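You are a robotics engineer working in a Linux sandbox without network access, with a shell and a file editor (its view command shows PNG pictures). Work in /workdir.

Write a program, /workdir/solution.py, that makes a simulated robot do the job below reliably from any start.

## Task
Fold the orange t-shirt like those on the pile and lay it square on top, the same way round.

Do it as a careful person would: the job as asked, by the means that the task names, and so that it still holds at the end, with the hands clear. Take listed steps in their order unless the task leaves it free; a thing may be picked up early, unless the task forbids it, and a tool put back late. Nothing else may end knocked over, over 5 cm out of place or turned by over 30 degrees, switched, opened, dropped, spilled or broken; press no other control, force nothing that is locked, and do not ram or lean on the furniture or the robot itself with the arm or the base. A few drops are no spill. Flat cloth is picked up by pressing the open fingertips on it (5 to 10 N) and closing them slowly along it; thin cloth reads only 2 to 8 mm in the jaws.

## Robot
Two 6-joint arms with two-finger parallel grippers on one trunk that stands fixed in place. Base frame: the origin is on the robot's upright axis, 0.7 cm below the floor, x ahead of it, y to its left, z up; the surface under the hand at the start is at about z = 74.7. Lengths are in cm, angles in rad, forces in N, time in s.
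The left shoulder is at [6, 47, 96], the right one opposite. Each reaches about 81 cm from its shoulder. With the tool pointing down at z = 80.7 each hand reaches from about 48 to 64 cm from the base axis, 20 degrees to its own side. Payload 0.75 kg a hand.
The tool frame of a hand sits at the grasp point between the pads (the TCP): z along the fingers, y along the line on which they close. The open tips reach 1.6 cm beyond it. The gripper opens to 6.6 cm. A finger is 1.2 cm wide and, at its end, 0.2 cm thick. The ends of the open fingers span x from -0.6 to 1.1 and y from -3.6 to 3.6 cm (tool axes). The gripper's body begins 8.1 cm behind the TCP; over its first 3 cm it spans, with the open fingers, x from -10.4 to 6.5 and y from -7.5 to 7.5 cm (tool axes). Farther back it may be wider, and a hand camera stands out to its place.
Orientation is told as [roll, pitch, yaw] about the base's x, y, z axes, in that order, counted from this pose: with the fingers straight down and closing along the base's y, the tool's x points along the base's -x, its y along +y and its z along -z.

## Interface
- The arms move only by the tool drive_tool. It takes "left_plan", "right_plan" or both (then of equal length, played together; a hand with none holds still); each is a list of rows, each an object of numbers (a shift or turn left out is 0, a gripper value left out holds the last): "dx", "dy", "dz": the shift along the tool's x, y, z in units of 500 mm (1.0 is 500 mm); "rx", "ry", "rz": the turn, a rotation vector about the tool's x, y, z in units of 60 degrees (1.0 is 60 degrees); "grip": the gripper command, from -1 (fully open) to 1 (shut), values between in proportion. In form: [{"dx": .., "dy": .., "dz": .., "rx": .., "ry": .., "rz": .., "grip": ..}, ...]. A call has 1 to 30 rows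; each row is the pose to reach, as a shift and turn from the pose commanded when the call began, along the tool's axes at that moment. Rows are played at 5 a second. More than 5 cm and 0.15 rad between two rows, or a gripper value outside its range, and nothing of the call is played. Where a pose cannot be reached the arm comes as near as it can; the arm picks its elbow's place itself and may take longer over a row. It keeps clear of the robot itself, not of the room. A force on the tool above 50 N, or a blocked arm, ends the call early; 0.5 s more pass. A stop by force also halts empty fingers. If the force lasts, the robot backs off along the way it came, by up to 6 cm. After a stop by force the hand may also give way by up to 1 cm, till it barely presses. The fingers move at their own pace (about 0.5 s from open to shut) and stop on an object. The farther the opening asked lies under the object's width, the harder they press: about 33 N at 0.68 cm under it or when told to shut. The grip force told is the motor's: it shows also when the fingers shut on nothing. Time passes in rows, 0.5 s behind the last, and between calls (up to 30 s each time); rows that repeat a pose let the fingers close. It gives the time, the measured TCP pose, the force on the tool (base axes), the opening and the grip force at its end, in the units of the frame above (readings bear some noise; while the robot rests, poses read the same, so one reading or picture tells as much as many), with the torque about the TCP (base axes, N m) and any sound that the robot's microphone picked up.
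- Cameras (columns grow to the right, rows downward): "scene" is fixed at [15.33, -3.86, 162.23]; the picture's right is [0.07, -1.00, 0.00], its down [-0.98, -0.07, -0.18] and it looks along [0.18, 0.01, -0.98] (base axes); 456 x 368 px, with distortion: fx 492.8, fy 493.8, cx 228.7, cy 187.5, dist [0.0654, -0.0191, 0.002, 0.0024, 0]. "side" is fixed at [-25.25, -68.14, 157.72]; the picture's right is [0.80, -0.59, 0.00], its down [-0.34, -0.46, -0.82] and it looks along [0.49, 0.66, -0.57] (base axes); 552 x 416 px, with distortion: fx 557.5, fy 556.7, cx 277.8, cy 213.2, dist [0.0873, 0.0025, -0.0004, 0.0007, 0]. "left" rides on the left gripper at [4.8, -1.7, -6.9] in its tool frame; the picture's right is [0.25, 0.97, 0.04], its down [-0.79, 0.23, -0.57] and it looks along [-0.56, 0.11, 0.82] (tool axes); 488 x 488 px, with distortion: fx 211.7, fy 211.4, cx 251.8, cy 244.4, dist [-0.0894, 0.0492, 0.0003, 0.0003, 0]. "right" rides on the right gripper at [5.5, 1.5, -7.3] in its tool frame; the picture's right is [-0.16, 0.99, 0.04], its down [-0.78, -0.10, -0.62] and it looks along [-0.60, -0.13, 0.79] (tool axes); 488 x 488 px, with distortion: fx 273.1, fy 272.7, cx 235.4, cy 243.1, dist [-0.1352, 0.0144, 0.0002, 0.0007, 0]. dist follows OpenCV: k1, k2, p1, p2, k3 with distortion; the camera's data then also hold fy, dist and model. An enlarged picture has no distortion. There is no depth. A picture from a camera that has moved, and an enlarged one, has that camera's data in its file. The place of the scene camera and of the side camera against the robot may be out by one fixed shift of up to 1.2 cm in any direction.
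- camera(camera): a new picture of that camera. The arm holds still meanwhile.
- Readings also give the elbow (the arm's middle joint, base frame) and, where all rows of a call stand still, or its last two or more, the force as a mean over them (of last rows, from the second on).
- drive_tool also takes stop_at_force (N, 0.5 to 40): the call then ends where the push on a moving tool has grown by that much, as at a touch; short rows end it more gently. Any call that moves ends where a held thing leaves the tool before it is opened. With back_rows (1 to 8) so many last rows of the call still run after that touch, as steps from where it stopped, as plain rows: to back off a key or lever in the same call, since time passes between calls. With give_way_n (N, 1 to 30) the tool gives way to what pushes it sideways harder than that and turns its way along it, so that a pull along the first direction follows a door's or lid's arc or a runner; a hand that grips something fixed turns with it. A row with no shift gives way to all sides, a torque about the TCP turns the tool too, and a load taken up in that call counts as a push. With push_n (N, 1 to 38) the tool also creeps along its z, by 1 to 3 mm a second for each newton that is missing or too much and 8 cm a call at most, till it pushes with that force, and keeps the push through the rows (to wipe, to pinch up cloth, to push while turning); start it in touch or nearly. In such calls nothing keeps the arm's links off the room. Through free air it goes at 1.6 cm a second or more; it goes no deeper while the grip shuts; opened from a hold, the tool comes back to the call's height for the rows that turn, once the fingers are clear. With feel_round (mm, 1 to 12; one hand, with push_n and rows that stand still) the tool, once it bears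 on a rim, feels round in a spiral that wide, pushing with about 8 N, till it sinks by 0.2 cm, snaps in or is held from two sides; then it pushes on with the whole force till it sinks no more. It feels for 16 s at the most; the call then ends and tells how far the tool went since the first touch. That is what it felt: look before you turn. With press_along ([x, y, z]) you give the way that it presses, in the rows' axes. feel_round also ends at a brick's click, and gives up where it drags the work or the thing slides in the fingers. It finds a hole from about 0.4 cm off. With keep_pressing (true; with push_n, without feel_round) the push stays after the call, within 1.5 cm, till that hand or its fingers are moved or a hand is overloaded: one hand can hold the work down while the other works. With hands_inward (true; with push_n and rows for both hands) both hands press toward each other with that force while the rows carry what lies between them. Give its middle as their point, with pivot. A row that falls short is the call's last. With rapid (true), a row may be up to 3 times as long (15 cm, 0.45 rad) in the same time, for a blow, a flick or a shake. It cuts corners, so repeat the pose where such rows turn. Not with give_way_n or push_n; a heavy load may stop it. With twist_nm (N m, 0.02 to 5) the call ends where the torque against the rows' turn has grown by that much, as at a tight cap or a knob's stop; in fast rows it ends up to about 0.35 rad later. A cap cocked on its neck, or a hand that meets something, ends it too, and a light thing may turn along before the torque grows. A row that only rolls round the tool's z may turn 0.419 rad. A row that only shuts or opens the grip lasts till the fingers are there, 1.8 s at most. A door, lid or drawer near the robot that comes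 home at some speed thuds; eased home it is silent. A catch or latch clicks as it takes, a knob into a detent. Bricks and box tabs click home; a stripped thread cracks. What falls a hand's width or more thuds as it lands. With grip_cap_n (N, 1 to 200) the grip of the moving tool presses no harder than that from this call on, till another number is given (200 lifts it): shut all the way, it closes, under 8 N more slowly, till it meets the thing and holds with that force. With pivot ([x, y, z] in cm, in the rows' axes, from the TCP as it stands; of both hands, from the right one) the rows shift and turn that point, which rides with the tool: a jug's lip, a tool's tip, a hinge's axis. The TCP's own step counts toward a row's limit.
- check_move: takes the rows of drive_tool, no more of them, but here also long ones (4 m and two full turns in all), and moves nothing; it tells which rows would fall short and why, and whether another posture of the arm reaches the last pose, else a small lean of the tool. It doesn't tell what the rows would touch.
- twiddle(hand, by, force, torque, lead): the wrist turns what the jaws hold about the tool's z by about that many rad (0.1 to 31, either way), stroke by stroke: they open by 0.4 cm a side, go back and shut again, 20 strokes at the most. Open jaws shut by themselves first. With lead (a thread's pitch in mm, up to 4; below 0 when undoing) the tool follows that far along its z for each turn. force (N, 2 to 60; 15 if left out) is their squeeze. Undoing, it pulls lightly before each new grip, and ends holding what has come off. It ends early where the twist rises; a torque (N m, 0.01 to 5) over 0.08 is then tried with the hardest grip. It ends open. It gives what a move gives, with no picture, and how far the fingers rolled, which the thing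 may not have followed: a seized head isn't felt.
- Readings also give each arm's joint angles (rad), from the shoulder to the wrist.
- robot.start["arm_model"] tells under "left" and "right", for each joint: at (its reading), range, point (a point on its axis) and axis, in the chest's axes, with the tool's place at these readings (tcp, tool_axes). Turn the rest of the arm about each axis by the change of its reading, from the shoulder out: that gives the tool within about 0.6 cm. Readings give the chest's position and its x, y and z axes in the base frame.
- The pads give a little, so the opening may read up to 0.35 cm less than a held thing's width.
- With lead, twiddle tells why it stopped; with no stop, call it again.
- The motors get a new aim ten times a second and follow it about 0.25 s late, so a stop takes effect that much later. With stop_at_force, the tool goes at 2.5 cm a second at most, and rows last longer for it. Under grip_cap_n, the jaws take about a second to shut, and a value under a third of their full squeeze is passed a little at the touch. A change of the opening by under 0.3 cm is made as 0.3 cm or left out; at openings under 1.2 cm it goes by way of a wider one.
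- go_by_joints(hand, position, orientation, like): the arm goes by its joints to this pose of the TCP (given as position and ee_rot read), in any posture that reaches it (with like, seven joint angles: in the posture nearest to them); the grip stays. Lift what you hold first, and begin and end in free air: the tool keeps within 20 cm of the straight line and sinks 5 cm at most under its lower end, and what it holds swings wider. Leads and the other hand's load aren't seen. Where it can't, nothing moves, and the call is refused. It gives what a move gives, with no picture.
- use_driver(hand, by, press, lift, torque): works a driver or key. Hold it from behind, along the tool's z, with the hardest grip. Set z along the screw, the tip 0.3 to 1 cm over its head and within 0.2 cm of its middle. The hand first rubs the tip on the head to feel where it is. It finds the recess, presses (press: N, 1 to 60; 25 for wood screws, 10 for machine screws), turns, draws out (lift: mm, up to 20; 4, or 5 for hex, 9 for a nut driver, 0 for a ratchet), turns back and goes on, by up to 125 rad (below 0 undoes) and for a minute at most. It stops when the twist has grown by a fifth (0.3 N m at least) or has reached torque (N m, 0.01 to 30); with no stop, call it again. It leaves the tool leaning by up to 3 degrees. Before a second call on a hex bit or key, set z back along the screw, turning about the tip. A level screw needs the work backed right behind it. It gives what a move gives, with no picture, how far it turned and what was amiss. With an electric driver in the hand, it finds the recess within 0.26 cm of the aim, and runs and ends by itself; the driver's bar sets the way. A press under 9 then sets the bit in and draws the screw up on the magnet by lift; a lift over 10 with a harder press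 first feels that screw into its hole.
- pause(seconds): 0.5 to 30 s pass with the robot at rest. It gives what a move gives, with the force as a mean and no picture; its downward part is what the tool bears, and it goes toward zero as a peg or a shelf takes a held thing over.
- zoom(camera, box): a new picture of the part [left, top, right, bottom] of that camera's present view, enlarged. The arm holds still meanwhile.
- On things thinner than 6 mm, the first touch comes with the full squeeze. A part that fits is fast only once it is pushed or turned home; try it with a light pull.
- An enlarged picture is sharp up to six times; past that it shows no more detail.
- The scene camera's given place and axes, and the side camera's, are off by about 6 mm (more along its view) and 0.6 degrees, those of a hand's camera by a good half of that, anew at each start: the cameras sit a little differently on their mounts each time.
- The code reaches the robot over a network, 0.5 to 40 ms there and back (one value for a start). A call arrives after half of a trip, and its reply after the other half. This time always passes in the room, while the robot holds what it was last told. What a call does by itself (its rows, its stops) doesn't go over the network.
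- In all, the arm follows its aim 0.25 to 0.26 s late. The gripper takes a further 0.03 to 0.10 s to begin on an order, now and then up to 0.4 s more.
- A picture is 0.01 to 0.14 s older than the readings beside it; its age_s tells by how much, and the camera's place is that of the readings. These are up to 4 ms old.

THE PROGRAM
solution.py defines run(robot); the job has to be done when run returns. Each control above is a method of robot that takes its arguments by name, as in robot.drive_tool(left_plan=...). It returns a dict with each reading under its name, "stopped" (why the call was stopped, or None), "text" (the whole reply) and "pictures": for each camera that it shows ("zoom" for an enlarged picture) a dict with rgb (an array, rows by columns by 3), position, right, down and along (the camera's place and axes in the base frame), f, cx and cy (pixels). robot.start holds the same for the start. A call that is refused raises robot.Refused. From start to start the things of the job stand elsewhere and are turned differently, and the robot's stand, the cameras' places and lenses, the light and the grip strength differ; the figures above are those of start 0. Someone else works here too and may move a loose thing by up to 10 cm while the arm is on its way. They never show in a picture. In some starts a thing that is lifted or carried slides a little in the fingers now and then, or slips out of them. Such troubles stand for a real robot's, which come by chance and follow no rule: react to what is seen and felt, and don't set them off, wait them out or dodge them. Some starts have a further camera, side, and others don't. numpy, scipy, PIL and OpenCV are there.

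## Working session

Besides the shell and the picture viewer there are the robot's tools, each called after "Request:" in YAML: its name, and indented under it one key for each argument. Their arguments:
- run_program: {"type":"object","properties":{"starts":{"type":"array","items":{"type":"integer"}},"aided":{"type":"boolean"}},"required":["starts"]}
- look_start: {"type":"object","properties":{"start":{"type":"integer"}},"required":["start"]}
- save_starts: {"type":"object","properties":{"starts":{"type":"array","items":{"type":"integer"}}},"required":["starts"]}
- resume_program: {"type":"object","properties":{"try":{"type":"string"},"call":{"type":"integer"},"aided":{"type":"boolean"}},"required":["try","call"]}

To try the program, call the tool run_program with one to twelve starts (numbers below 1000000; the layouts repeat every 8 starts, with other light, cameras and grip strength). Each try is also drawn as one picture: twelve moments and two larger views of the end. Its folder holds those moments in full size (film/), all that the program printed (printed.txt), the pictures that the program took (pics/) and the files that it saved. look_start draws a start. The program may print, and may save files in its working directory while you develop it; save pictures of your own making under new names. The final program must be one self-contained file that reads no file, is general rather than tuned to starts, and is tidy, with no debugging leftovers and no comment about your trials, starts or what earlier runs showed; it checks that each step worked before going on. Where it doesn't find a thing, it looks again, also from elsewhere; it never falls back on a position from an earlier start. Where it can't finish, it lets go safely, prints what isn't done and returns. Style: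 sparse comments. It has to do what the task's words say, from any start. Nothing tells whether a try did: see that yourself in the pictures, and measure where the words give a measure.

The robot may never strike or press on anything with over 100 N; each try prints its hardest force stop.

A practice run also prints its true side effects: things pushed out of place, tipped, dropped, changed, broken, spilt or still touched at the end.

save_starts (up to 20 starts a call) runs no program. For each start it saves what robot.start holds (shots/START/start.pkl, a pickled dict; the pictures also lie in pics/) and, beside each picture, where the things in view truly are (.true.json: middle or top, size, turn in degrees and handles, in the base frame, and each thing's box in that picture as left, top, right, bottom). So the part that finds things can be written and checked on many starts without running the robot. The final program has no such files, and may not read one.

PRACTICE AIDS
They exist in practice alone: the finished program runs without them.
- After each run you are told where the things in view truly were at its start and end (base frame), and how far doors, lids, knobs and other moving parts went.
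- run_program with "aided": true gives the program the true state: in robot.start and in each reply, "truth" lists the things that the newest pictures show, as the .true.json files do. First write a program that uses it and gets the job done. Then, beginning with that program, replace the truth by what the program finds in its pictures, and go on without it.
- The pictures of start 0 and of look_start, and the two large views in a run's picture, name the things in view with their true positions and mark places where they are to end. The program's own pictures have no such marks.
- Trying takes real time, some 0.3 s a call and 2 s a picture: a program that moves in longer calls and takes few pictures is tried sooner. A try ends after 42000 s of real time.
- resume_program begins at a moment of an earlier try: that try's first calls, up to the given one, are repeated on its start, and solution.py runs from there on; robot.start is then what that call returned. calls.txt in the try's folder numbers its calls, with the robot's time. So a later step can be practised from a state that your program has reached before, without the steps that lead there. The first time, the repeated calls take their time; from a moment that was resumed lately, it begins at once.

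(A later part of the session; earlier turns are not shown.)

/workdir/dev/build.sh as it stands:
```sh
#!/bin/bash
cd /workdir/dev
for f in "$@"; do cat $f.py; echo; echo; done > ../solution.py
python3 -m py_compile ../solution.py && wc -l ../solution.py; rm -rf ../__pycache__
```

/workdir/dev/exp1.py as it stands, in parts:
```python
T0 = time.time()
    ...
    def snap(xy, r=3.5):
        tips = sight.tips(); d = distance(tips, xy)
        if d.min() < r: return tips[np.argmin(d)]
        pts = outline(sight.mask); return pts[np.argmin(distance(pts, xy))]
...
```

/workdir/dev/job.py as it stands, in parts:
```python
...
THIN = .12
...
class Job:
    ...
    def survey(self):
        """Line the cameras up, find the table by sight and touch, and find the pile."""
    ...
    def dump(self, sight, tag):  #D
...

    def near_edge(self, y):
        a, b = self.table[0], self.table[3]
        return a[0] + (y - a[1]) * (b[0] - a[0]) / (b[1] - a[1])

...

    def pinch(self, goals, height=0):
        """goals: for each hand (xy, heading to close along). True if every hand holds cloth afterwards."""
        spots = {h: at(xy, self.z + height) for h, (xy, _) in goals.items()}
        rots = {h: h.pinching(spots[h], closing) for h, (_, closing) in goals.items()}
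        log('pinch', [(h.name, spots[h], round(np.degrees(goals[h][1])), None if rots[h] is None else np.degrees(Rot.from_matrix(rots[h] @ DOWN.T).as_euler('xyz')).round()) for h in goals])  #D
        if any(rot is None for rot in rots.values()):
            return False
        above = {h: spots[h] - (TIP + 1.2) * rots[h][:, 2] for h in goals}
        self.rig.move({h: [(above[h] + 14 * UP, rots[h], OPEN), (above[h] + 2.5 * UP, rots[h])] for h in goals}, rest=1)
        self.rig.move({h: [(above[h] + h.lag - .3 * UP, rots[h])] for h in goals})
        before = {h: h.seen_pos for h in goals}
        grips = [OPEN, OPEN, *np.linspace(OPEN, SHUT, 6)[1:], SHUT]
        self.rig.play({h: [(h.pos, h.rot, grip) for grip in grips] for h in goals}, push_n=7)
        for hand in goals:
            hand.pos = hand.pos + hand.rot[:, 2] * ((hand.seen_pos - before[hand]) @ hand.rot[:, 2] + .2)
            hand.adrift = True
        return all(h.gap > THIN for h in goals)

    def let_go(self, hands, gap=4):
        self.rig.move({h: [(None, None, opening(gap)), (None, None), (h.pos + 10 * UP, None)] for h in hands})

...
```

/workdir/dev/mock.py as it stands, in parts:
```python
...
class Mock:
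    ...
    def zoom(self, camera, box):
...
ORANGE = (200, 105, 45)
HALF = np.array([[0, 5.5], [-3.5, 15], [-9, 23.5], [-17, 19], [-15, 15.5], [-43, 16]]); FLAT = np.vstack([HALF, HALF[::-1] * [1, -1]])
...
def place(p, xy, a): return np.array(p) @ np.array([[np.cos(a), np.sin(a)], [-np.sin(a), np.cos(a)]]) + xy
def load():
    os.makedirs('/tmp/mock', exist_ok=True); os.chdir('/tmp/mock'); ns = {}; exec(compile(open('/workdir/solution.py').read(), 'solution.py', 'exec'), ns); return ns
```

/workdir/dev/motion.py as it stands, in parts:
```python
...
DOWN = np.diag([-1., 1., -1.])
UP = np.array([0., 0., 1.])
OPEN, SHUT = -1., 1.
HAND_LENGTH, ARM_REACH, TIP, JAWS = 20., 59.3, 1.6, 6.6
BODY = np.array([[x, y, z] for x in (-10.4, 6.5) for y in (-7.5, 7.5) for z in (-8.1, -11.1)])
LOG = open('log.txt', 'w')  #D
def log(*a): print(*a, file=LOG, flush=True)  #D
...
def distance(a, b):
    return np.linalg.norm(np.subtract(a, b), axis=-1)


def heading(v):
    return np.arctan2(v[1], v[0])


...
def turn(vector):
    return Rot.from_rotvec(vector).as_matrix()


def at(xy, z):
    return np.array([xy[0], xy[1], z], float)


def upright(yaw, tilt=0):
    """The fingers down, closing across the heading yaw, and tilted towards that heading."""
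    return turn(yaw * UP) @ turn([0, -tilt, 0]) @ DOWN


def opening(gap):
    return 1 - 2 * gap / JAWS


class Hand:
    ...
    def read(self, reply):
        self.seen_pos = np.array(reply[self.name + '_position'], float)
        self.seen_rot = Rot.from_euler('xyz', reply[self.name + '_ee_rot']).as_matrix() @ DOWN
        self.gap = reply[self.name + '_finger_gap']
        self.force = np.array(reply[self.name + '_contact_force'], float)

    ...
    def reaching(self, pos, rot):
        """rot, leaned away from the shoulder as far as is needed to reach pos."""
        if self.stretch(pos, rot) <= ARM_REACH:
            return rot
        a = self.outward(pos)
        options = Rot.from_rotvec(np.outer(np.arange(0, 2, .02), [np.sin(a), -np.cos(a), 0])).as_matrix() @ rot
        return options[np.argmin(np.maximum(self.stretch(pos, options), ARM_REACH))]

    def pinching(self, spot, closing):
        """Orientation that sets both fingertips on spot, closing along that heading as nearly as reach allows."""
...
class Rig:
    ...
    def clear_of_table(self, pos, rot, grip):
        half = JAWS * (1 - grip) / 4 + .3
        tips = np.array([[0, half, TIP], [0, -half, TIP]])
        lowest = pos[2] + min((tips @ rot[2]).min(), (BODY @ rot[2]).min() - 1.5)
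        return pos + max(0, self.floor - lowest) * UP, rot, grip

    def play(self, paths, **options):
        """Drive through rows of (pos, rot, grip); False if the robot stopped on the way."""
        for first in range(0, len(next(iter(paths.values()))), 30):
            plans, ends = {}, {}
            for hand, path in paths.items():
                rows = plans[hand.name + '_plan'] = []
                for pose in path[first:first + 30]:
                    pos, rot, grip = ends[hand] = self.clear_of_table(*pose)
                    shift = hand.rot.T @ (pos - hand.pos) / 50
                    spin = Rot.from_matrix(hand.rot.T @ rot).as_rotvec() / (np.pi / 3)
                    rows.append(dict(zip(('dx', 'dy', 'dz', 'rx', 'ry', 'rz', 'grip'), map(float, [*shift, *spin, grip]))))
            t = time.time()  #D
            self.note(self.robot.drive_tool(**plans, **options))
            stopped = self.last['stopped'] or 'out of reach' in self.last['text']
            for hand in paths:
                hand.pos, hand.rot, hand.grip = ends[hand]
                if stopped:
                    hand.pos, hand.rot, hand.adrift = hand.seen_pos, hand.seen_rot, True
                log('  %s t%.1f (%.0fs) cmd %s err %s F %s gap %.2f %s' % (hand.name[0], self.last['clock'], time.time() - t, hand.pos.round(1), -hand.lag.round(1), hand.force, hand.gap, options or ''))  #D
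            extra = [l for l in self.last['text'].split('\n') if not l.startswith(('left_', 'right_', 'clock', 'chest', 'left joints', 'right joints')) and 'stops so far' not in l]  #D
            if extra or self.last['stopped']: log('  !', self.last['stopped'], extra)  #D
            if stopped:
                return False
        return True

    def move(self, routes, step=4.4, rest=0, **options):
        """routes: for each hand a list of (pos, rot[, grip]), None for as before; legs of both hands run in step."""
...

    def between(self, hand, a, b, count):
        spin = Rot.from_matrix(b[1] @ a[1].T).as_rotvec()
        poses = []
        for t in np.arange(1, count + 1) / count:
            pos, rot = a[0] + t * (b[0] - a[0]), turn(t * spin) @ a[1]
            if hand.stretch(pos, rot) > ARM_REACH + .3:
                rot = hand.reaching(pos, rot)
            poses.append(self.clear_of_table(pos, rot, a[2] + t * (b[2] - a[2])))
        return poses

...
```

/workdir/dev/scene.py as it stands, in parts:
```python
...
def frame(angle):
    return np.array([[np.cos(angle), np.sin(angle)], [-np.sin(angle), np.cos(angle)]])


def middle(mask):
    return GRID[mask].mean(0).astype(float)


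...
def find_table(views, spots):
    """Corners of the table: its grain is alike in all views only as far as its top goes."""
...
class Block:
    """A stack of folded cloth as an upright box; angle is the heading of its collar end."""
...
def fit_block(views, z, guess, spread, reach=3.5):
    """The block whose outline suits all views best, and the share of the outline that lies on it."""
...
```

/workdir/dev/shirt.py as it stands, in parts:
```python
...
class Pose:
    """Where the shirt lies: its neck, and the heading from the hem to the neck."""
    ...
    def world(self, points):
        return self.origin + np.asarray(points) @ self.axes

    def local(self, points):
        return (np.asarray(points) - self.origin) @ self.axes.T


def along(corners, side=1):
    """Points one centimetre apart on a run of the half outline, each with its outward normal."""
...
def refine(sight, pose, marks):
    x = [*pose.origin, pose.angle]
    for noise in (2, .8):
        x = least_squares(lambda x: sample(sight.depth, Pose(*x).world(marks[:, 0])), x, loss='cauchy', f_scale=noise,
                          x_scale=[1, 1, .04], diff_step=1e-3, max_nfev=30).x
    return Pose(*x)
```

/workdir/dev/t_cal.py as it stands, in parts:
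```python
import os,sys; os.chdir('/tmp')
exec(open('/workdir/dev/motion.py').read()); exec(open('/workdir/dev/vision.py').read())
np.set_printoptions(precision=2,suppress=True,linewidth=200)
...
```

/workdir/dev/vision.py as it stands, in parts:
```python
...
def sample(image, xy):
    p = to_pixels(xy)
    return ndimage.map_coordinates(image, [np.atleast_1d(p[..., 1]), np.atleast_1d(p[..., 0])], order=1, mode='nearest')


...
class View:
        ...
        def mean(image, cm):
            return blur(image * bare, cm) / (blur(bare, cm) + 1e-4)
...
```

View /workdir/runs/007_start21/film.png

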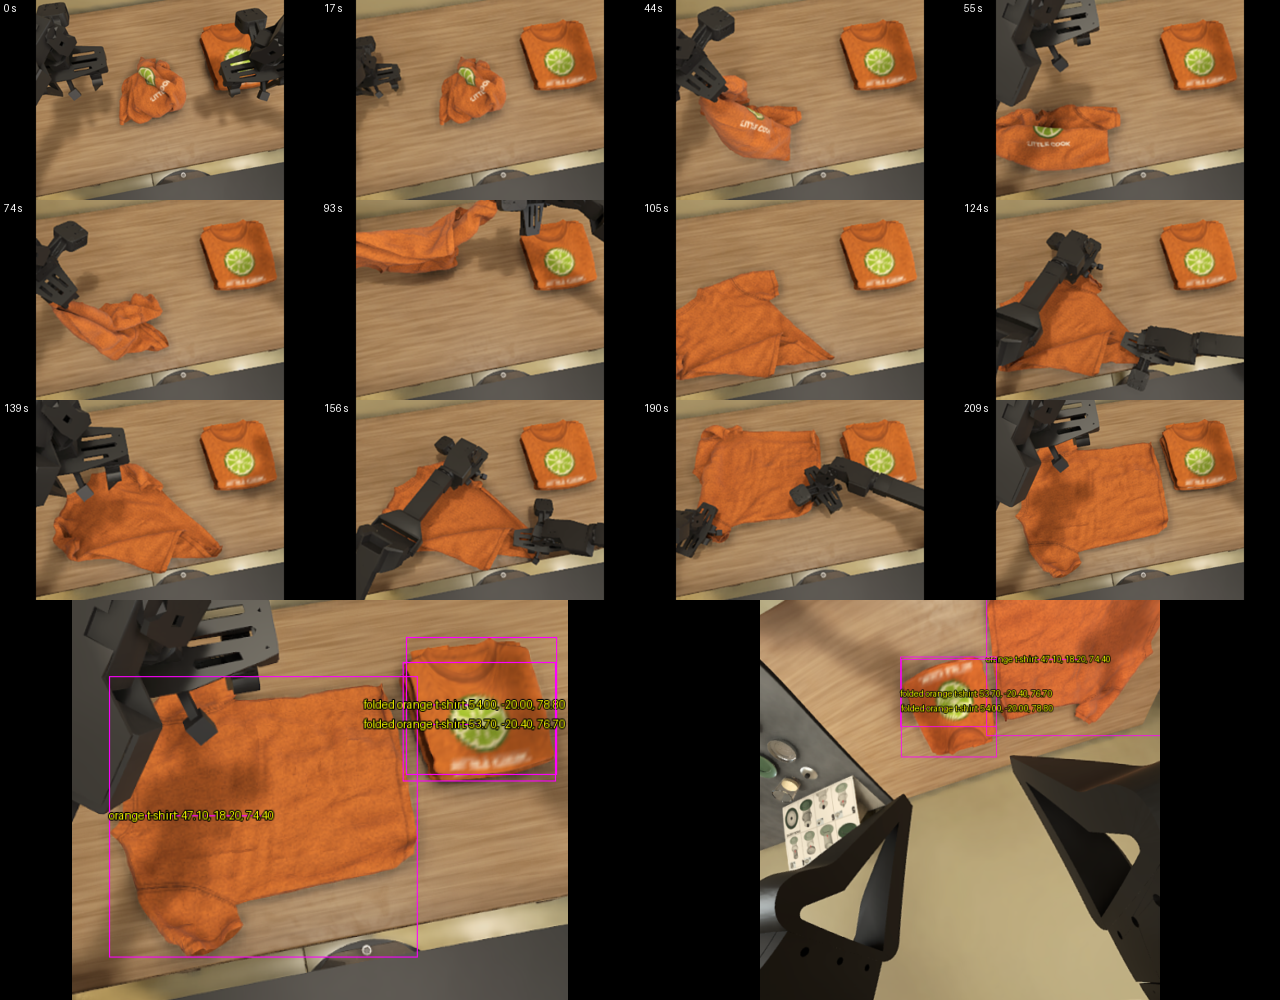

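```bash
cd /workdir/dev; python3 - <<'E'
import re
s=open('motion.py').read()
s=s.replace('''    def between(self, hand, a, b, count):''','''    def steer(self, goals, rounds=2, **options):
        """Bring hands to (pos, rot), making up for the give of the joints."""
        for _ in range(rounds):
            self.move({h: [(pos + h.lag, rot)] for h, (pos, rot) in goals.items()}, **options)
            if all(distance(h.seen_pos, pos) < .3 for h, (pos, _) in goals.items()):
                break

    def between(self, hand, a, b, count):''')
s=s.replace('''            extra = [l for l''','''            TRACK.extend((h.name, [self.clear_of_table(*p) for p in paths[h][first:first + 30]], self.last.get(h.name + '_joint angles'), h.seen_pos, h.seen_rot, h.force, dict(options), stopped) for h in paths)  #D
            extra = [l for l''')
s=s.replace("LOG = open('log.txt', 'w')  #D","LOG = open('log.txt', 'w'); TRACK = []; T0 = time.time()  #D")
open('motion.py','w').write(s)
s=open('job.py').read()
a=s.index('    def pinch(self'); b=s.index('    def let_go(self')
s=s[:a]+'''    def hover(self, goals, gap, height):
        """goals: for each hand (xy, heading to close along). Sets the fingertips just over those spots."""
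        spots = {h: at(xy, self.z + height) for h, (xy, _) in goals.items()}
        rots = {h: h.pinching(spots[h], closing) for h, (_, closing) in goals.items()}
        log('hover', [(h.name, spots[h], round(np.degrees(goals[h][1])), None if rots[h] is None else np.degrees(Rot.from_matrix(rots[h] @ DOWN.T).as_euler('xyz')).round()) for h in goals])  #D
        if any(rot is None for rot in rots.values()):
            return False
        above = {h: spots[h] - (TIP + .9) * rots[h][:, 2] for h in goals}
        self.rig.move({h: [(above[h] + 14 * UP, rots[h], opening(gap)), (above[h] + 2.8 * UP, rots[h])] for h in goals}, rest=1)
        self.rig.steer({h: (above[h], rots[h]) for h in goals})
        return True

    def push(self, strokes, force):
        """strokes: for each hand rows of (shift, grip), played while the fingertips press down."""
        before = {h: h.seen_pos for h in strokes}
        self.rig.play({h: [(h.pos + shift, h.rot, grip) for shift, grip in rows] for h, rows in strokes.items()}, push_n=force)
        for hand, rows in strokes.items():
            hand.pos = hand.pos + hand.rot[:, 2] * ((hand.seen_pos - before[hand] - rows[-1][0]) @ hand.rot[:, 2] + .2)
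            hand.adrift = True

    def pinch(self, goals, gap=JAWS, height=0, draw=0):
        """Pinch cloth, drawing the hands towards their headings meanwhile; True if every hand holds some."""
        if not self.hover(goals, gap, height):
            return False
        ways = {h: h.rot[:, 1] * np.sign(h.rot[:2, 1] @ frame(closing)[0]) for h, (_, closing) in goals.items()}
        shares = [0, *np.linspace(0, 1, 7), 1]
        self.push({h: [(t * draw * ways[h], opening((1 - t) * gap)) for t in shares] for h in goals}, 6)
        return all(h.gap > THIN for h in goals)

'''+s[b:]
s=s.replace('''    def near_edge(self, y):''','''    def snap(self, tag, camera, point, size):  #D
        c = self.robot.camera(camera=camera)['pictures'][camera]; d = np.asarray(point) - c['position']; w = d @ c['along']  #D
        u, v, r = c['cx'] + c['f'] * (d @ c['right']) / w, c['cy'] + c['f'] * (d @ c['down']) / w, min(c['f'] * size / 2 / abs(w), 180)  #D
        u, v = np.clip(u, r, c['rgb'].shape[1] - r), np.clip(v, r, c['rgb'].shape[0] - r)  #D
        im = self.robot.zoom(camera=camera, box=[int(u - r), int(v - r), int(u + r), int(v + r)])['pictures']['zoom']['rgb']  #D
        self.count += 1; cv2.imwrite('snap%02d_%s.jpg' % (self.count, tag), (im if camera in ('scene', 'side') else im[::-1, ::-1])[..., ::-1])  #D

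    def near_edge(self, y):''')
open('job.py','w').write(s)
E
cat > fold.py <<'E'
class Folder(Job):
    def edge(self, sight, start, way, most=32):
        """The last point of the cloth on a ray that starts inside it."""
        points = start + np.outer(np.arange(0, most, .2), way)
        return points[np.argmax(sample(sight.depth, points) < 0)]

    def fingertips(self, hand):
        return hand.seen_pos + TIP * hand.seen_rot[:, 2]

    def swing(self, targets, height):
        """Carry the pinched edges over to the targets, on paths that neither drag nor crumple the cloth."""
        starts = {h: self.fingertips(h)[:2] for h in targets}
        rots = {h: h.reaching(at(xy, self.z + height + TIP), upright(h.yaw)) for h, xy in targets.items()}

        def pose(hand, share):
            rise = .9 * min(share, 1 - share) * distance(starts[hand], targets[hand])
            return at(starts[hand] + share * (targets[hand] - starts[hand]), self.z + height + rise) - TIP * rots[hand][:, 2], rots[hand]
        self.rig.steer({h: pose(h, .5) for h in targets}, step=2)
        self.peek('top')  #D
        self.rig.steer({h: pose(h, 1) for h in targets}, rounds=3, step=2)
        self.peek('down')  #D

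    def slide(self, sight, moves, force=4):
        """moves: for each hand the spot to press on and the spot to slide it to."""
        if not self.hover({h: (a, heading(b - a) + np.pi / 2) for h, (a, b) in moves.items()}, JAWS, .5):
            return False
        count = int(max(distance(a, b) for a, b in moves.values()) / 1.2) + 2
        self.push({h: [(at(t * (b - a), 0), OPEN) for t in (0, *np.linspace(0, 1, count), 1)] for h, (a, b) in moves.items()}, force)
        self.rig.move({h: [(at(h.seen_pos, h.pos[2]), None), (at(h.seen_pos, h.pos[2] + 10), None)] for h in moves})

    def fold_side(self, sight, pose, side):
        out = side * pose.axes[1]
        cuff = max((self.edge(sight, pose.world([a, 0]), out) for a in np.arange(-17, -12)), key=lambda p: p @ out)
        hem = self.edge(sight, pose.world([-35, 13 * side]), -pose.axes[0])
        corner = self.edge(sight, hem + 2 * pose.axes[0] - 3 * out, out)
        if not self.pinch({h: (p - 1.6 * out, heading(-out)) for h, p in zip(self.hands, (cuff, corner))}, gap=4.6, draw=2.3):
            return False
        targets = {}
        for hand, point, line in zip(self.hands, (cuff, corner), (9.5, 8.8)):
            a, c = pose.local(point - 3.9 * out)
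            targets[hand] = pose.world([a, side * (2 * line + .6) - c])
            log('fold', hand.name, pose.local(point), pose.local(self.fingertips(hand)[:2]), pose.local(targets[hand]))  #D
        self.swing(targets, 1.2)
        self.rig.move({h: [(None, None, opening(2.5))] for h in self.hands})
        self.peek('open')  #D
        self.rig.move({h: [(h.pos - at(4.5 * out, 0), None)] for h in self.hands}, step=1.5)
        self.peek('wiped')  #D
        self.rig.move({h: [(h.pos + 10 * UP, None)] for h in self.hands})
        return True

    def fold_hem(self, sight, pose):
        hand, way = self.left, pose.axes[0]
        hem = self.edge(sight, pose.world([-35, 0]), -way)
        centre = np.mean([self.edge(sight, hem + 4 * way, s * pose.axes[1]) for s in (1, -1)], 0)
        hem = self.edge(sight, centre, -way)
        if not self.pinch({hand: (hem + 1.6 * way, pose.angle)}, gap=4.6, draw=2.3):
            return False
        self.swing({hand: pose.world([-4.7, 0])}, 1.8)
        self.rig.move({hand: [(None, None, opening(2.5)), (hand.pos + at(4.5 * way, 0), None)]}, step=1.5)
        self.peek('wiped')  #D
        self.rig.move({hand: [(hand.pos + 10 * UP, None)]})
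        return True
E
cat > shim.py <<'E'
class Shim:
    def __init__(self, robot):
        self._r = robot
        self.start = {'chest position': [0, 0, 96], **robot.start}
        self.start['arm_model'] = {n: {'point': [None, [6, 47 * s, 0]]} for n, s in (('left', 1), ('right', -1))}
        self.start['pictures'] = {k: {'rgb': np.zeros(s)} for k, s in (('scene', (368, 456)), ('left', (488, 488)), ('right', (488, 488)))}
        log('start keys', list(robot.start))
    def __getattr__(self, k): return getattr(self._r, k)


def run(robot):
    try: main(Shim(robot))
    except Exception:
        import traceback; log(traceback.format_exc()); print(traceback.format_exc()[-600:])
    pickle.dump(TRACK, open('track.pkl', 'wb')); log('real', time.time() - T0)
E
cat > exp2.py <<'E'
def main(robot):
    job = Folder(robot); L, R = job.hands; rig = job.rig
    sight = job.survey()
    C = np.array(job.tee['own_corners'])[:, :2]; neck = np.array(job.tee['neck'][:2])
    both = np.concatenate([along(HALF, 1), along(HALF, -1)])
    pose = refine(sight, Pose(*neck, heading(neck - C[:2].mean(0))), both)
    def show(): log('pose', pose.origin, np.degrees(pose.angle))
    show()
    def peek(tag):
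        for h in job.hands: job.snap(tag + '_' + h.name[0], h.name, job.fingertips(h), 16)
    job.peek = peek
    if not job.fold_side(sight, pose, 1): job.let_go(job.hands)
    sight = job.look('near'); pose = refine(sight, pose, along(HALF, -1)); show()
    goal = Pose(38, pose.origin[1] + 1, np.radians(88))
    job.slide(sight, {h: (pose.world(p), goal.world(p)) for h, p in ((L, [-9, 7.8]), (R, [-39, 7.3]))})
    sight = job.look('slid'); pose = refine(sight, goal, along(HALF, -1)); show()
    if not job.fold_side(sight, pose, -1): job.let_go(job.hands)
    sight = job.look('far')
    rig.move({R: [((36, -22, 92), upright(np.radians(80), .55))]})
    job.peek = lambda tag: job.snap(tag, 'right', at(pose.world([-18, 0]), job.z + 7), 40)
    if not job.fold_hem(sight, pose): job.let_go([L])
    sight = job.look('hem')
    def packet(centre):
        b, q = fit_block(sight.views, job.z, Block(centre, pose.angle, 22, 19.5, 2), [5, 5, .5, 3, 3, 1])
        log('packet', b.centre, np.degrees(b.angle), b.length, b.width, b.height, q); return b
    b = packet(middle(sight.mask))
    spot = b.centre - (b.length / 2 - 2.5) * b.axes[0]
    job.slide(sight, {L: (spot, spot + [0, -9])})
    sight = job.look('drawn'); b = packet(middle(sight.mask))
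    edge = b.centre - b.length / 2 * b.axes[0]; way = at(b.axes[0], 0)
    rig.move({L: [((56, 26, 92), upright(np.radians(-110), .3))]})
    def see(tag, size=26): job.snap(tag, 'left', job.fingertips(R) - (size - 26) / 2 * UP, size)
    rot = upright(b.angle, np.radians(58)) @ turn(UP * np.pi / 2)
    low = TIP * rot[:, 2] - 3.6 * rot[:, 1] * np.sign(rot[2, 1])
    p = at(edge, job.z) - 2 * way - low
    rig.move({R: [(p + 22 * UP, rot, OPEN), (p + 4 * UP, rot)]})
    rig.steer({R: (p + UP, rot)})
    rig.move({R: [(R.pos - 2.5 * UP, None)]}, step=.3, stop_at_force=4)
    see('set')
    rig.move({R: [(R.pos + 5.5 * way, None)]}, step=.8)
    see('slid')
    rig.move({R: [(None, None, SHUT)]}, rest=1)
    see('shut')
    rig.move({R: [(R.pos + 8 * way + 16 * UP, None), (R.pos + 4 * way + 30 * UP, upright(b.angle, .5) @ turn(UP * np.pi / 2))]}, step=2.5)
    see('hang', 44)
    pile = job.pile; top = job.z + pile.height
    def over(a, h, tilt):
        rot = upright(pile.angle, np.radians(tilt)) @ turn(-UP * np.pi / 2)
        return at(pile.centre + a * pile.axes[0], top + h) - TIP * rot[:, 2], rot
    rig.move({R: [((50, -10, top + 27), upright(.8, .3)), over(14, 25, 40)]}, step=2.5, rest=2)
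    rig.move({L: [((52, 18, 92), upright(np.radians(-85), .6))]})
    see('over', 44)
    rig.move({R: [over(14, 18, 40), over(6, 16, 45), over(-1, 11, 55)]}, step=2)
    see('half', 36)
    rig.steer({R: over(-pile.length / 2 + 3, 1.2, 68)}, rounds=3, step=1.5)
    see('laid', 36)
    rig.move({R: [(R.pos + .8 * UP, None, opening(3)), (R.pos + .8 * UP - at(7 * pile.axes[0], 0), None)]}, step=1.5)
    see('out', 36)
    job.look('end')
E
./build.sh motion vision scene shirt job fold shim exp2
cat > t_mock.py <<'E'
import sys; sys.path.insert(0,'/workdir/dev')
from mock import *
ns=load(); m=Mock()
def camera(camera):
    r=m.zoom(camera,[0,0,244,244]); r['pictures'][camera]=r['pictures']['zoom']; return r
m.camera=camera
def state(poly,own,lo):
    m.shapes=[(poly,ORANGE)]; m.tee=dict(name='orange t-shirt',top_z=76,own_corners=[[*c,74.3] for c in own],neck=[49,39,0],lies_open=lo)
H=ns['HALF']; F=np.vstack([H,H[::-1]*[1,-1]]); own=place([[-46,16],[-46,-16],[-14,-26],[-14,26]],[49,39],1.5)
state(place(F,[49,39],1.5),own,.9)
A=F.copy(); A[:,1]=A[:,1].clip(None,9.5); B=A.copy(); B[:,1]=B[:,1].clip(-9.5); P=B.copy(); P[:,0]=P[:,0].clip(-22)
seq=[(place(A,[49,39],1.5),own,.3),(place(A,[38,40],1.54),own,.3),(place(B,[38,40],1.54),own,.3),(place(P,[38,40],1.54),own,.3),(place(P,[38,31],1.54),own,.3)]
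look=ns['Job'].look
def lk(self,*a,**k):
    if seq: state(*seq.pop(0))
    return look(self,*a,**k)
ns['Job'].look=lk
ns['run'](m)
E
time python3 t_mock.py; grep -v '^  ' /tmp/mock/log.txt | cut -c1-220
```

```text
976 ../solution.py
[1, 1, .1, 1, 1, 1], max_nfev=25).x
        ~~~~~~~~~~~~~^^^^^^^^^^^^^^^^^^^^^^^^^^^^^^^^^^^^^^^^^^^^^^^^^^^^^^^^^^^^^^^^^^^^^^^^
    return func(*args, **kwargs)
    raise ValueError("Initial guess is outside of provided bounds")
ValueError: Initial guess is outside of provided bounds

start keys ['stopped', 'text', 'clock', 'left_position', 'left_ee_rot', 'left_contact_force', 'left_torque', 'left_finger_gap', 'left_finger_force', 'left_joint angles', 'left_elbow', 'right_position', 'right_ee_rot', 'r
table z 74.16 stereo 74.16 [[22.0, -60.0], [80.0, -60.0], [80.0, 18.0], [22.0, 18.0]]
pile [ 47.96 -36.  ] 23 [21.5 19.3  5.6]
LOOK 1 survey area 1648 [[np.float64(29.786168937620793), np.float64(-5.75297415710326), 74.3], [np.float64(61.70600850895054), np.float64(-8.01656461046975), 74.3], [np.float64(73.94454882835757), np.float64(23.19590294
pose [49.02 39.09] 85.93562061963047
hover [('left', array([23.69, 26.85, 74.16]), -4, array([  0.,   0., -94.])), ('right', array([30.88, -4.53, 74.16]), -4, array([ 0.,  0., 86.]))]
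fold left [-14.  26.] [-14.   22.1] [-14.   -2.5]
fold right [-44.8  16.6] [-44.8  12.7] [-44.8   5.5]
LOOK 10 near area 1252 [[np.float64(29.786168937620793), np.float64(-5.75297415710326), 74.3], [np.float64(61.70600850895054), np.float64(-8.01656461046975), 74.3], [np.float64(73.94454882835757), np.float64(23.195902944
pose [49.05 39.11] 85.85692309420493
hover [('left', array([40.62, 30.7 , 74.66]), 266, array([ 0.,  0., -4.])), ('right', array([38.96,  0.74, 74.66]), 266, array([ 0.,  0., -4.]))]
LOOK 11 slid area 1253 [[np.float64(29.786168937620793), np.float64(-5.75297415710326), 74.3], [np.float64(61.70600850895054), np.float64(-8.01656461046975), 74.3], [np.float64(73.94454882835757), np.float64(23.195902944
pose [38.06 40.12] 88.11510900917334
hover [('left', array([61.99, 25.32, 74.16]), 178, array([  0., -11., -92.])), ('right', array([51.58, -5.15, 74.16]), 178, array([  0., -13.,  88.]))]
fold left [-14. -26.] [-13.82 -22.1 ] [-14.    2.5]
fold right [-44.8 -16.6] [-45.  -12.7] [-44.8  -5.5]
LOOK 20 far area 858 [[np.float64(29.786168937620793), np.float64(-5.75297415710326), 74.3], [np.float64(61.70600850895054), np.float64(-8.01656461046975), 74.3], [np.float64(73.94454882835757), np.float64(23.19590294418
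hover [('left', array([36.57, -5.06, 74.16]), 88, array([ 0., -9., -2.]))]
LOOK 24 hem area 0 [[np.float64(29.786168937620793), np.float64(-5.75297415710326), 74.3], [np.float64(61.70600850895054), np.float64(-8.01656461046975), 74.3], [np.float64(73.94454882835757), np.float64(23.1959029441829
Traceback (most recent call last):
ValueError: Initial guess is outside of provided bounds

real 20.04388165473938solution.py:433: RuntimeWarning: Mean of empty slice.
  return GRID[mask].mean(0).astype(float)
numpy/_core/_methods.py:136: RuntimeWarning: invalid value encountered in divide
  ret = um.true_divide(

real	0m20.432s
user	0m28.568s
sys	0m0.392s
```

```bash
cd /workdir/dev; python3 - <<'E'
import pickle
d=pickle.load(open('../runs/007_start21/look07_relay.pkl','rb')); print(d['table'].round(1).tolist(), d['z'])
s=open('exp2.py').read()
s=s.replace("def main(robot):\n","def find_table(*a): return np.array(%s)\n\n\ndef main(robot):\n"%d['table'].round(1).tolist())
s=s.replace("    C = np.array(job.tee","""    for x in (26, 24, 22, 20, 18):
        for yaw, tilt in ((-1.57, 0), (0, 0)):
            shift = L.rot.T @ (np.array([x, 28, job.z + TIP]) - L.pos) / 50; spin = Rot.from_matrix(L.rot.T @ upright(yaw, tilt)).as_rotvec() / (np.pi / 3)
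            try: log('check', x, yaw, robot.check_move(left_plan=[dict(zip(('dx', 'dy', 'dz', 'rx', 'ry', 'rz'), map(float, [*shift, *spin])))])['text'][:250])
            except Exception as e: log('check', x, yaw, repr(e)[:200])
    C = np.array(job.tee""")
open('exp2.py','w').write(s)
s=open('fold.py').read()
s=s.replace("        hem = self.edge(sight, pose.world([-35, 13","        cuff = cuff - max(0, 24.2 - cuff[0]) * out\n        hem = self.edge(sight, pose.world([-35, 13")
open('fold.py','w').write(s)
E
./build.sh motion vision scene shirt job fold shim exp2; python3 t_mock.py; grep -v '^  \|^LOOK\|^check' /tmp/mock/log.txt | cut -c1-220 | tail -8; tail -16 /tmp/mock/log.txt | grep -v '!' | cut -c1-150
```

```text
[[22.0, -57.2], [81.3, -56.9], [80.8, 51.6], [21.5, 51.3]] 73.85000000000001
985 ../solution.py
hover [('left', array([61.96, 25.31, 74.2 ]), 178, array([  0., -11., -92.])), ('right', array([51.58, -4.97, 74.2 ]), 178, array([  0., -13.,  88.]))]
fold left [-14. -26.] [-13.82 -22.1 ] [-14.    2.5]
fold right [-44.6 -16.6] [-44.8 -12.7] [-44.6  -5.5]
hover [('left', array([36.57, -5.09, 74.2 ]), 88, array([ 0., -9., -2.]))]
packet [37.52 28.48] 88.15409993573928 20.690471367066955 18.650954255721533 1.2075353460402571 0.8814935064935064
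hover [('left', array([37.27, 20.64, 74.7 ]), 0, array([  0.,   0., -90.]))]
packet [37.57 19.66] 88.19995362289632 20.94975772942359 18.792874017137088 0.6679215301471974 0.8931082981715893
real 24.424742698669434
  r t143.6 (0s) cmd [ 33.  -42.3  82.4] err [-0. -0. -0.] F [0. 0. 0.] gap 3.00 
  l t147.9 (0s) cmd [ 30.  45. 112.] err [ 0.  0. -0.] F [0. 0. 0.] gap 6.60 
  r t147.9 (0s) cmd [ 30. -45. 112.] err [-0. -0. -0.] F [0. 0. 0.] gap 6.60 
  l t149.8 (0s) cmd [ 34.  21. 119.] err [-0.  0. -0.] F [0. 0. 0.] gap 6.60 
  r t149.8 (0s) cmd [ 34. -21. 119.] err [-0. -0. -0.] F [0. 0. 0.] gap 6.60 
  l t150.9 (0s) cmd [ 37.5  20.  120. ] err [-0.  0. -0.] F [0. 0. 0.] gap 6.60 
  r t150.9 (0s) cmd [ 37.5 -20.  120. ] err [-0. -0. -0.] F [0. 0. 0.] gap 6.60 
  l t152.0 (0s) cmd [ 41.  19. 120.] err [-0.  0. -0.] F [0. 0. 0.] gap 6.60 
  r t152.0 (0s) cmd [ 41. -19. 120.] err [-0. -0. -0.] F [0. 0. 0.] gap 6.60 
LOOK 34 end area 388 [[np.float64(29.786168937620793), np.float64(-5.75297415710326), 74.3], [np.float64(61.70600850895054), np.float64(-8.01656461046
real 24.424742698669434
```

Request:
resume_program:
  try: "007_start21"
  call: 188
  aided: true

```text
start 21: the program ran to its end; ended at 409 s after 277 calls; force stops 0; side effects: none; picture: runs/008_start21/film.png
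truly, at the start (base frame, cm): orange t-shirt middle [46.9, 9.9, 76.9], its own corners (two of the hem, then the upper outer ends) [[41.6, 13.6, 74.0], [47.7, 13.1, 75.9], [52.3, 3.9, 73.9], [41.3, 17.0, 73.9]], the middle of its top edge [58.8, 10.7, 74.0], 20% lying open; folded orange t-shirt middle [53.8, -19.8, 78.7]; folded orange t-shirt middle [53.7, -20.4, 76.7]; folded orange t-shirt middle [54.3, -19.7, 74.8]
truly, at the end (base frame, cm): orange t-shirt middle [58.0, -22.9, 81.4], its own corners (two of the hem, then the upper outer ends) [[65.6, -19.5, 80.1], [60.7, -23.3, 79.6], [63.3, -20.7, 81.5], [60.3, -25.1, 80.4]], the middle of its top edge [68.7, -22.5, 77.2], 24% lying open; folded orange t-shirt middle [53.9, -19.9, 78.6]; folded orange t-shirt middle [53.7, -20.4, 76.6]
```

```bash
cd /workdir; grep -v '^  ' runs/008_start21/log.txt | cut -c1-230; cd dev; python3 mont.py 008 start21 . 1.0 4 48,-35; ls ../runs/008_start21 | tr '\n' ' '
```

```text
start keys ['stopped', 'text', 'clock', 'left_position', 'left_ee_rot', 'left_contact_force', 'left_torque', 'left_finger_gap', 'left_finger_force', 'left_joint angles', 'left_elbow', 'right_position', 'right_ee_rot', 'right_conta
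table z 73.83 stereo 74.10 [[22.0, -57.0], [81.0, -57.0], [81.0, 52.0], [22.0, 51.0]]
pile [ 53.41 -19.73] -6 [21.51 20.82  5.57]
LOOK 1 survey area 1580 [[62.2, -6.3, 75.3], [32.6, -2.6, 74.0], [24.7, 31.6, 75.8], [71.0, 24.5, 74.6]] [48.7, 38.8, 74.2] 0.89 real 1083
check 26 -1.57 every row is in reach
check 26 0 every row is in reach
check 24 -1.57 left hand would fall short: row 1 (row 1: the arm would meet the robot's body; short by 1.2 cm and 0.052 rad; no clear posture reaches the last pose from here; it does with the tool turned by [0.0, 0.262, 0.0] rad a
check 24 0 every row is in reach
check 22 -1.57 left hand would fall short: row 1 (row 1: the arm would meet the robot's body; short by 2.0 cm and 0.07 rad; no clear posture reaches the last pose from here; it does with the tool turned by [0.0, 0.262, 0.0] rad ab
check 22 0 left hand would fall short: row 1 (row 1: the arm would meet the robot's body; short by 1.5 cm and 0.0 rad; no clear posture reaches the last pose from here; it does with the tool turned by [-0.192, 0.192, 0.0] rad abou
check 20 -1.57 left hand would fall short: row 1 (row 1: the arm would meet the robot's body; short by 4.8 cm and 0.175 rad; no clear posture reaches the last pose from here)
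check 20 0 left hand would fall short: row 1 (row 1: the arm would meet the robot's body; short by 2.7 cm and 0.0 rad; no clear posture reaches the last pose from here; it does with the tool turned by [0.0, 0.262, 0.0] rad about t
check 18 -1.57 left hand would fall short: row 1 (row 1: the arm would meet the robot's body; short by 7.3 cm and 0.262 rad; no clear posture reaches the last pose from here)
check 18 0 left hand would fall short: row 1 (row 1: the arm would meet the robot's body; short by 2.9 cm and 0.0 rad; no clear posture reaches the last pose from here; it does with the tool turned by [0.0, 0.524, 0.0] rad about t
pose [48.94 39.97] 85.80674083146289
hover [('left', array([25.79, 28.63, 73.83]), -4, array([  0.,   0., -94.])), ('right', array([32.6 , -2.35, 73.83]), -4, array([ 0.,  0., 86.]))]
fold left [-13.    23.85] [-12.97  20.69] [-13.    -0.35]
fold right [-43.4  14.8] [-42.83  11.98] [-43.4   7.3]
LOOK 10 near area 1158 [[61.9, -6.6, 75.1], [41.1, -3.3, 76.1], [51.2, 29.0, 76.8], [70.7, 24.7, 74.6]] [48.5, 38.9, 74.2] 0.68 real 1238
pose [47.28 39.62] 87.69402826289115
hover [('left', array([39.13, 30.94, 74.33]), 264, array([ 0.,  0., -6.])), ('right', array([38.42,  0.95, 74.33]), 264, array([ 0.,  0., -6.]))]
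LOOK 11 slid area 1184 [[54.3, -8.9, 75.5], [33.3, -2.9, 76.1], [48.5, 27.1, 76.8], [67.4, 20.2, 74.6]] [48.0, 37.6, 74.0] 0.7 real 1302
pose [46.13 38.81] 79.71349361352156
hover [('left', array([67.25, 20.74, 73.83]), 170, array([  0., -28., -54.])), ('right', array([53.34, -6.61, 73.83]), 170, array([  0., -13.,  80.]))]
fold left [-14.  -25.6] [-14.47 -23.59] [-14.    2.1]
fold right [-43.4 -16.8] [-43.43 -14.63] [-43.4  -5.3]
LOOK 20 far area 743 [[39.2, -6.6, 76.6], [33.2, -3.2, 76.1], [42.4, 29.1, 75.9], [39.2, 26.9, 78.0]] [42.9, 39.1, 74.0] 0.45 real 1551
hover [('left', array([37.27, -5.53, 73.83]), 80, array([  0., -10., -10.]))]
LOOK 24 hem area 390 [[45.2, 34.0, 75.1], [44.7, 32.3, 79.0], [42.9, 30.3, 75.4], [40.4, 30.4, 76.3]] [41.9, 40.3, 74.0] 0.26 real 1675
packet [41.31 27.6 ] 84.00874925933773 23.428924390822395 19.16138137758307 1.2405552064522143 0.6327868852459017
hover [('left', array([40.35, 18.44, 74.33]), 0, array([  0.,   0., -90.]))]
LOOK 25 drawn area 402 [[45.8, 26.4, 75.1], [45.4, 24.4, 79.0], [43.5, 22.7, 75.4], [40.8, 22.6, 76.2]] [42.5, 32.7, 74.0] 0.26 real 1732
packet [41.74 20.15] 84.30589508430597 23.288181367994934 18.86884139783186 2.1953250721985746 0.6239316239316239
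pile [ 56.25 -22.83] 161 [22.26 20.29  5.78]
LOOK 34 end area 21 [[65.6, -19.5, 80.1], [60.7, -23.3, 79.6], [63.3, -20.7, 81.5], [60.3, -25.1, 80.4]] [68.7, -22.5, 77.2] 0.24 real 2020
real 2020.581204175949
calls.txt film film.png log.txt look01_survey.jpg look01_survey.pkl look10_near.jpg look10_near.pkl look11_slid.jpg look11_slid.pkl look20_far.jpg look20_far.pkl look24_hem.jpg look24_hem.pkl look25_drawn.jpg look25_drawn.pkl look34_end.jpg look34_end.pkl pics printed.txt snap02_top_l.jpg snap03_top_r.jpg snap04_down_l.jpg snap05_down_r.jpg snap06_open_l.jpg snap07_open_r.jpg snap08_wiped_l.jpg snap09_wiped_r.jpg snap12_top_l.jpg snap13_top_r.jpg snap14_down_l.jpg snap15_down_r.jpg snap16_open_l.jpg snap17_open_r.jpg snap18_wiped_l.jpg snap19_wiped_r.jpg snap21_top.jpg snap22_down.jpg snap23_wiped.jpg snap26_set.jpg snap27_slid.jpg snap28_shut.jpg snap29_hang.jpg snap30_over.jpg snap31_half.jpg snap32_laid.jpg snap33_out.jpg solution.py track.pkl 
```

View /workdir/m.png

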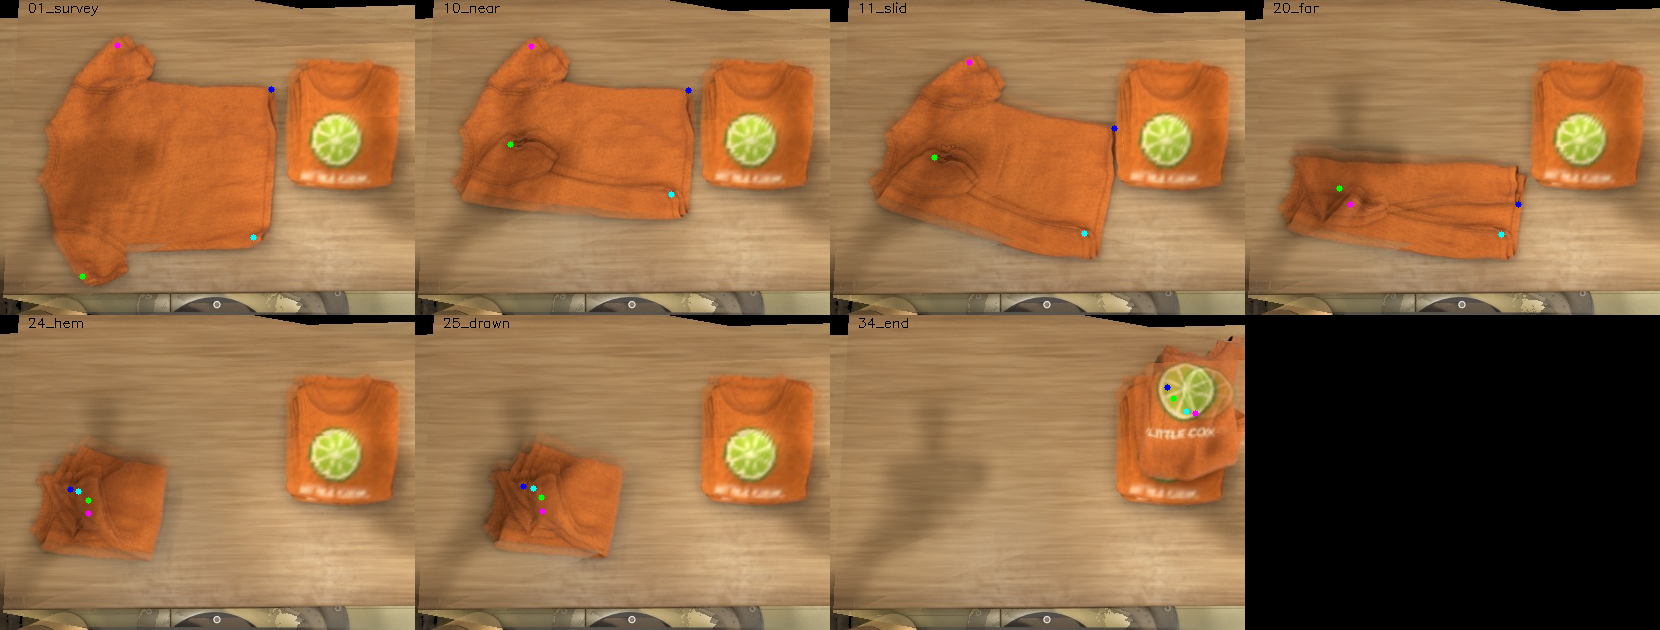

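```bash
cd /workdir/dev; cat > snaps.py <<'E'
import sys,glob,cv2,numpy as np,re
fs=[f for d in sys.argv[1].split(',') for f in sorted(glob.glob(f'/workdir/runs/{d}*/snap*.jpg')) if re.search(sys.argv[2],f.split('/')[-1])]; n=int(sys.argv[3]); cols=int(sys.argv[4])
ims=[]
for f in fs:
    im=cv2.resize(cv2.imread(f),(n,n),interpolation=cv2.INTER_AREA); cv2.putText(im,f.split('/')[-2].split('start')[-1]+' '+f.split('snap')[-1][:-4],(2,12),0,.45,(255,255,255),1); ims.append(im)
ims+=[ims[0]*0]*(-len(ims)%cols); cv2.imwrite('/workdir/m.png',np.vstack([np.hstack(ims[i:i+cols]) for i in range(0,len(ims),cols)]))
E
python3 snaps.py 008 'snap(2[1-9]|3)' 380 4; grep -A200 'LOOK 20' ../runs/008_start21/log.txt | grep -v 'cmd \[ *3[047].*1[12][029]\. \]\|cmd \[ 41. ' | cut -c1-150 | grep '^  '
```

```text
  r t321.9 (2s) cmd [ 36. -22.  92.] err [-0.2 -0.  -0.1] F [1.4 1.9 2. ] gap 6.60 
  l t325.1 (2s) cmd [36.8 -5.4 79.1] err [-0.2  0.2 -1. ] F [-1.7  2.2  3. ] gap 4.53 
  l t325.8 (2s) cmd [37.  -5.7 77.3] err [-0.4  0.5 -1.2] F [-5.7 12.7  4.4] gap 4.53 
  l t326.5 (5s) cmd [37.2 -6.  77.5] err [-0.4  0.5 -1.3] F [-7.6 13.9  3.3] gap 4.53 
  l t328.8 (20s) cmd [37.6 -3.7 77.5] err [-0.5 -0.9 -1.5] F [  3.5 -12.2   7.8] gap 0.64 {'push_n': 6}
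  l t332.1 (26s) cmd [41.9 15.6 96.2] err [-0.1  0.1 -2.9] F [ 3.6 -3.8 -0.8] gap 0.35 
  l t333.1 (6s) cmd [41.4 14.7 98. ] err [ 0.1  0.4 -3. ] F [-1.1  2.2 -3.5] gap 0.35 
  l t336.4 (22s) cmd [45.2 33.8 80.2] err [-0.1 -0.2 -1.3] F [ 1.2 -1.8  2.2] gap 0.35 
  l t337.2 (7s) cmd [45.4 34.4 78.5] err [-0.1 -0.4 -1.3] F [ 0.5 -2.   3.7] gap 0.35 
  l t338.7 (12s) cmd [46.2 38.8 78.5] err [-0.2 -0.1 -1.7] F [ 3.2 -0.4 -0.5] gap 2.46 
  l t339.9 (7s) cmd [46.2 38.8 88.5] err [-0.8  0.  -2.6] F [-1.7  0.1 -3.7] gap 2.44 
  l t343.2 (2s) cmd [ 30.  45. 112.] err [ 0.4 -0.2 -1.6] F [ 4.5 -0.2  3.1] gap 6.56 
  r t343.2 (2s) cmd [ 30. -45. 112.] err [-0.1  0.1 -0.8] F [-4.4 -0.1 -3.7] gap 6.60 
  l t346.0 (1s) cmd [ 34.  21. 119.] err [ 0.1 -0.1 -0.7] F [-7.2  6.6 -8.3] gap 6.56 
  r t346.0 (1s) cmd [ 34. -21. 119.] err [ 0.2 -0.2 -0.9] F [-7.2 -6.8 -8.5] gap 6.60 
  l t353.3 (5s) cmd [40.4 18.4 79.6] err [-0.3 -0.1 -0.3] F [ 0.1 -0.7  3. ] gap 6.56 
  l t354.0 (5s) cmd [40.7 18.6 77.2] err [-0.3 -0.  -0.2] F [ 0.9 -1.1  4.2] gap 6.56 
  l t356.7 (26s) cmd [40.7  9.6 77.2] err [ 0.2  1.1 -0.6] F [-5.   7.8  5.9] gap 6.56 {'push_n': 4}
  l t358.1 (10s) cmd [40.8 10.6 86.6] err [-0.5  0.7 -1.9] F [-0.4  0.3 -3.6] gap 6.56 
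  l t361.6 (2s) cmd [ 30.  45. 112.] err [ 0.1  0.2 -0. ] F [ 3.7 -0.1  2.4] gap 6.56 
  r t361.6 (2s) cmd [ 30. -45. 112.] err [ 0.2  0.2 -0.3] F [4.5 1.5 3.9] gap 6.60 
  l t364.3 (1s) cmd [ 34.  21. 119.] err [ 0.2 -0.1 -0.4] F [-7.2  5.9 -7.9] gap 6.56 
  r t364.3 (1s) cmd [ 34. -21. 119.] err [ 0.  -0.1 -0.4] F [-5.6 -5.9 -8.8] gap 6.60 
  l t371.2 (2s) cmd [56. 26. 92.] err [-0.6  0.1 -1.1] F [-11.1   2.8  -1.3] gap 6.56 
  r t374.4 (2s) cmd [40.4  7.1 81.7] err [-0.1 -0.4 -0.8] F [ 0.  -0.3  3. ] gap 6.60 
  r t375.1 (0s) cmd [40.6  7.6 79.5] err [-0.4 -0.8 -1.3] F [-4.3 -5.5  3.8] gap 6.60 
  r t375.8 (0s) cmd [40.8  7.9 80. ] err [-0.4 -0.8 -1.4] F [-4.8 -7.8  4.2] gap 6.60 
  r t378.4 (1s) cmd [40.6  7.2 76.6] err [-0. -0. -0.] F [-1.3  0.4  1. ] gap 6.51 {'stop_at_force': 4}
  ! stopped in row 9 (right hand): the force on the tool changed by as much as was asked; the commanded pose now lies on the row's line, as far along 
  r t380.3 (9s) cmd [41.1 12.7 77.1] err [ 0.2 -0.1  0.4] F [-6.6 -8.3  4.4] gap 6.60 
  r t381.7 (11s) cmd [41.1 12.7 77.1] err [ 0.1 -0.   0.4] F [-2.9 -4.1  4. ] gap 0.55 
  r t385.1 (28s) cmd [ 41.5  16.7 107.1] err [ 0.3  0.1 -2.5] F [ 0.  -0.2 -5.1] gap 0.55 
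  r t390.0 (62s) cmd [ 66.3 -21.  105.6] err [-0.1  0.2  0.2] F [1.7 0.9 2.9] gap 0.48 
  l t391.4 (10s) cmd [52. 18. 92.] err [-0.5  0.1 -1.6] F [ 8.8 -3.2 -1.1] gap 6.56 
  r t394.8 (60s) cmd [ 51.1 -19.5  91.3] err [ 0.1  0.1 -0.5] F [ 6.8  5.7 -3.1] gap 0.48 
  r t397.0 (44s) cmd [ 44.1 -18.9  81.7] err [0.3 0.3 0.7] F [2.1 1.6 2.2] gap 0.48 
  r t397.7 (14s) cmd [ 43.9 -19.1  80.5] err [0.3 0.2 0.8] F [ 1.3 -0.3  3.4] gap 0.48 
  r t399.5 (19s) cmd [ 37.  -18.4  81.3] err [ 0.2  0.3 -0.1] F [ 2.   3.8 -5.9] gap 2.99 
  l t403.6 (4s) cmd [ 30.  45. 112.] err [-0.1 -0.3 -0.3] F [ 3.  -0.2  0.8] gap 6.56 
  r t403.6 (4s) cmd [ 30. -45. 112.] err [-0.4 -0.2 -0.2] F [-3.7  0.1 -4. ] gap 6.60 
  l t406.4 (1s) cmd [ 34.  21. 119.] err [-0.3  0.  -0.4] F [-5.6  7.1 -7.7] gap 6.56 
  r t406.4 (1s) cmd [ 34. -21. 119.] err [ 0.2 -0.1 -0.7] F [-6.8 -7.3 -7.8] gap 6.60 
```

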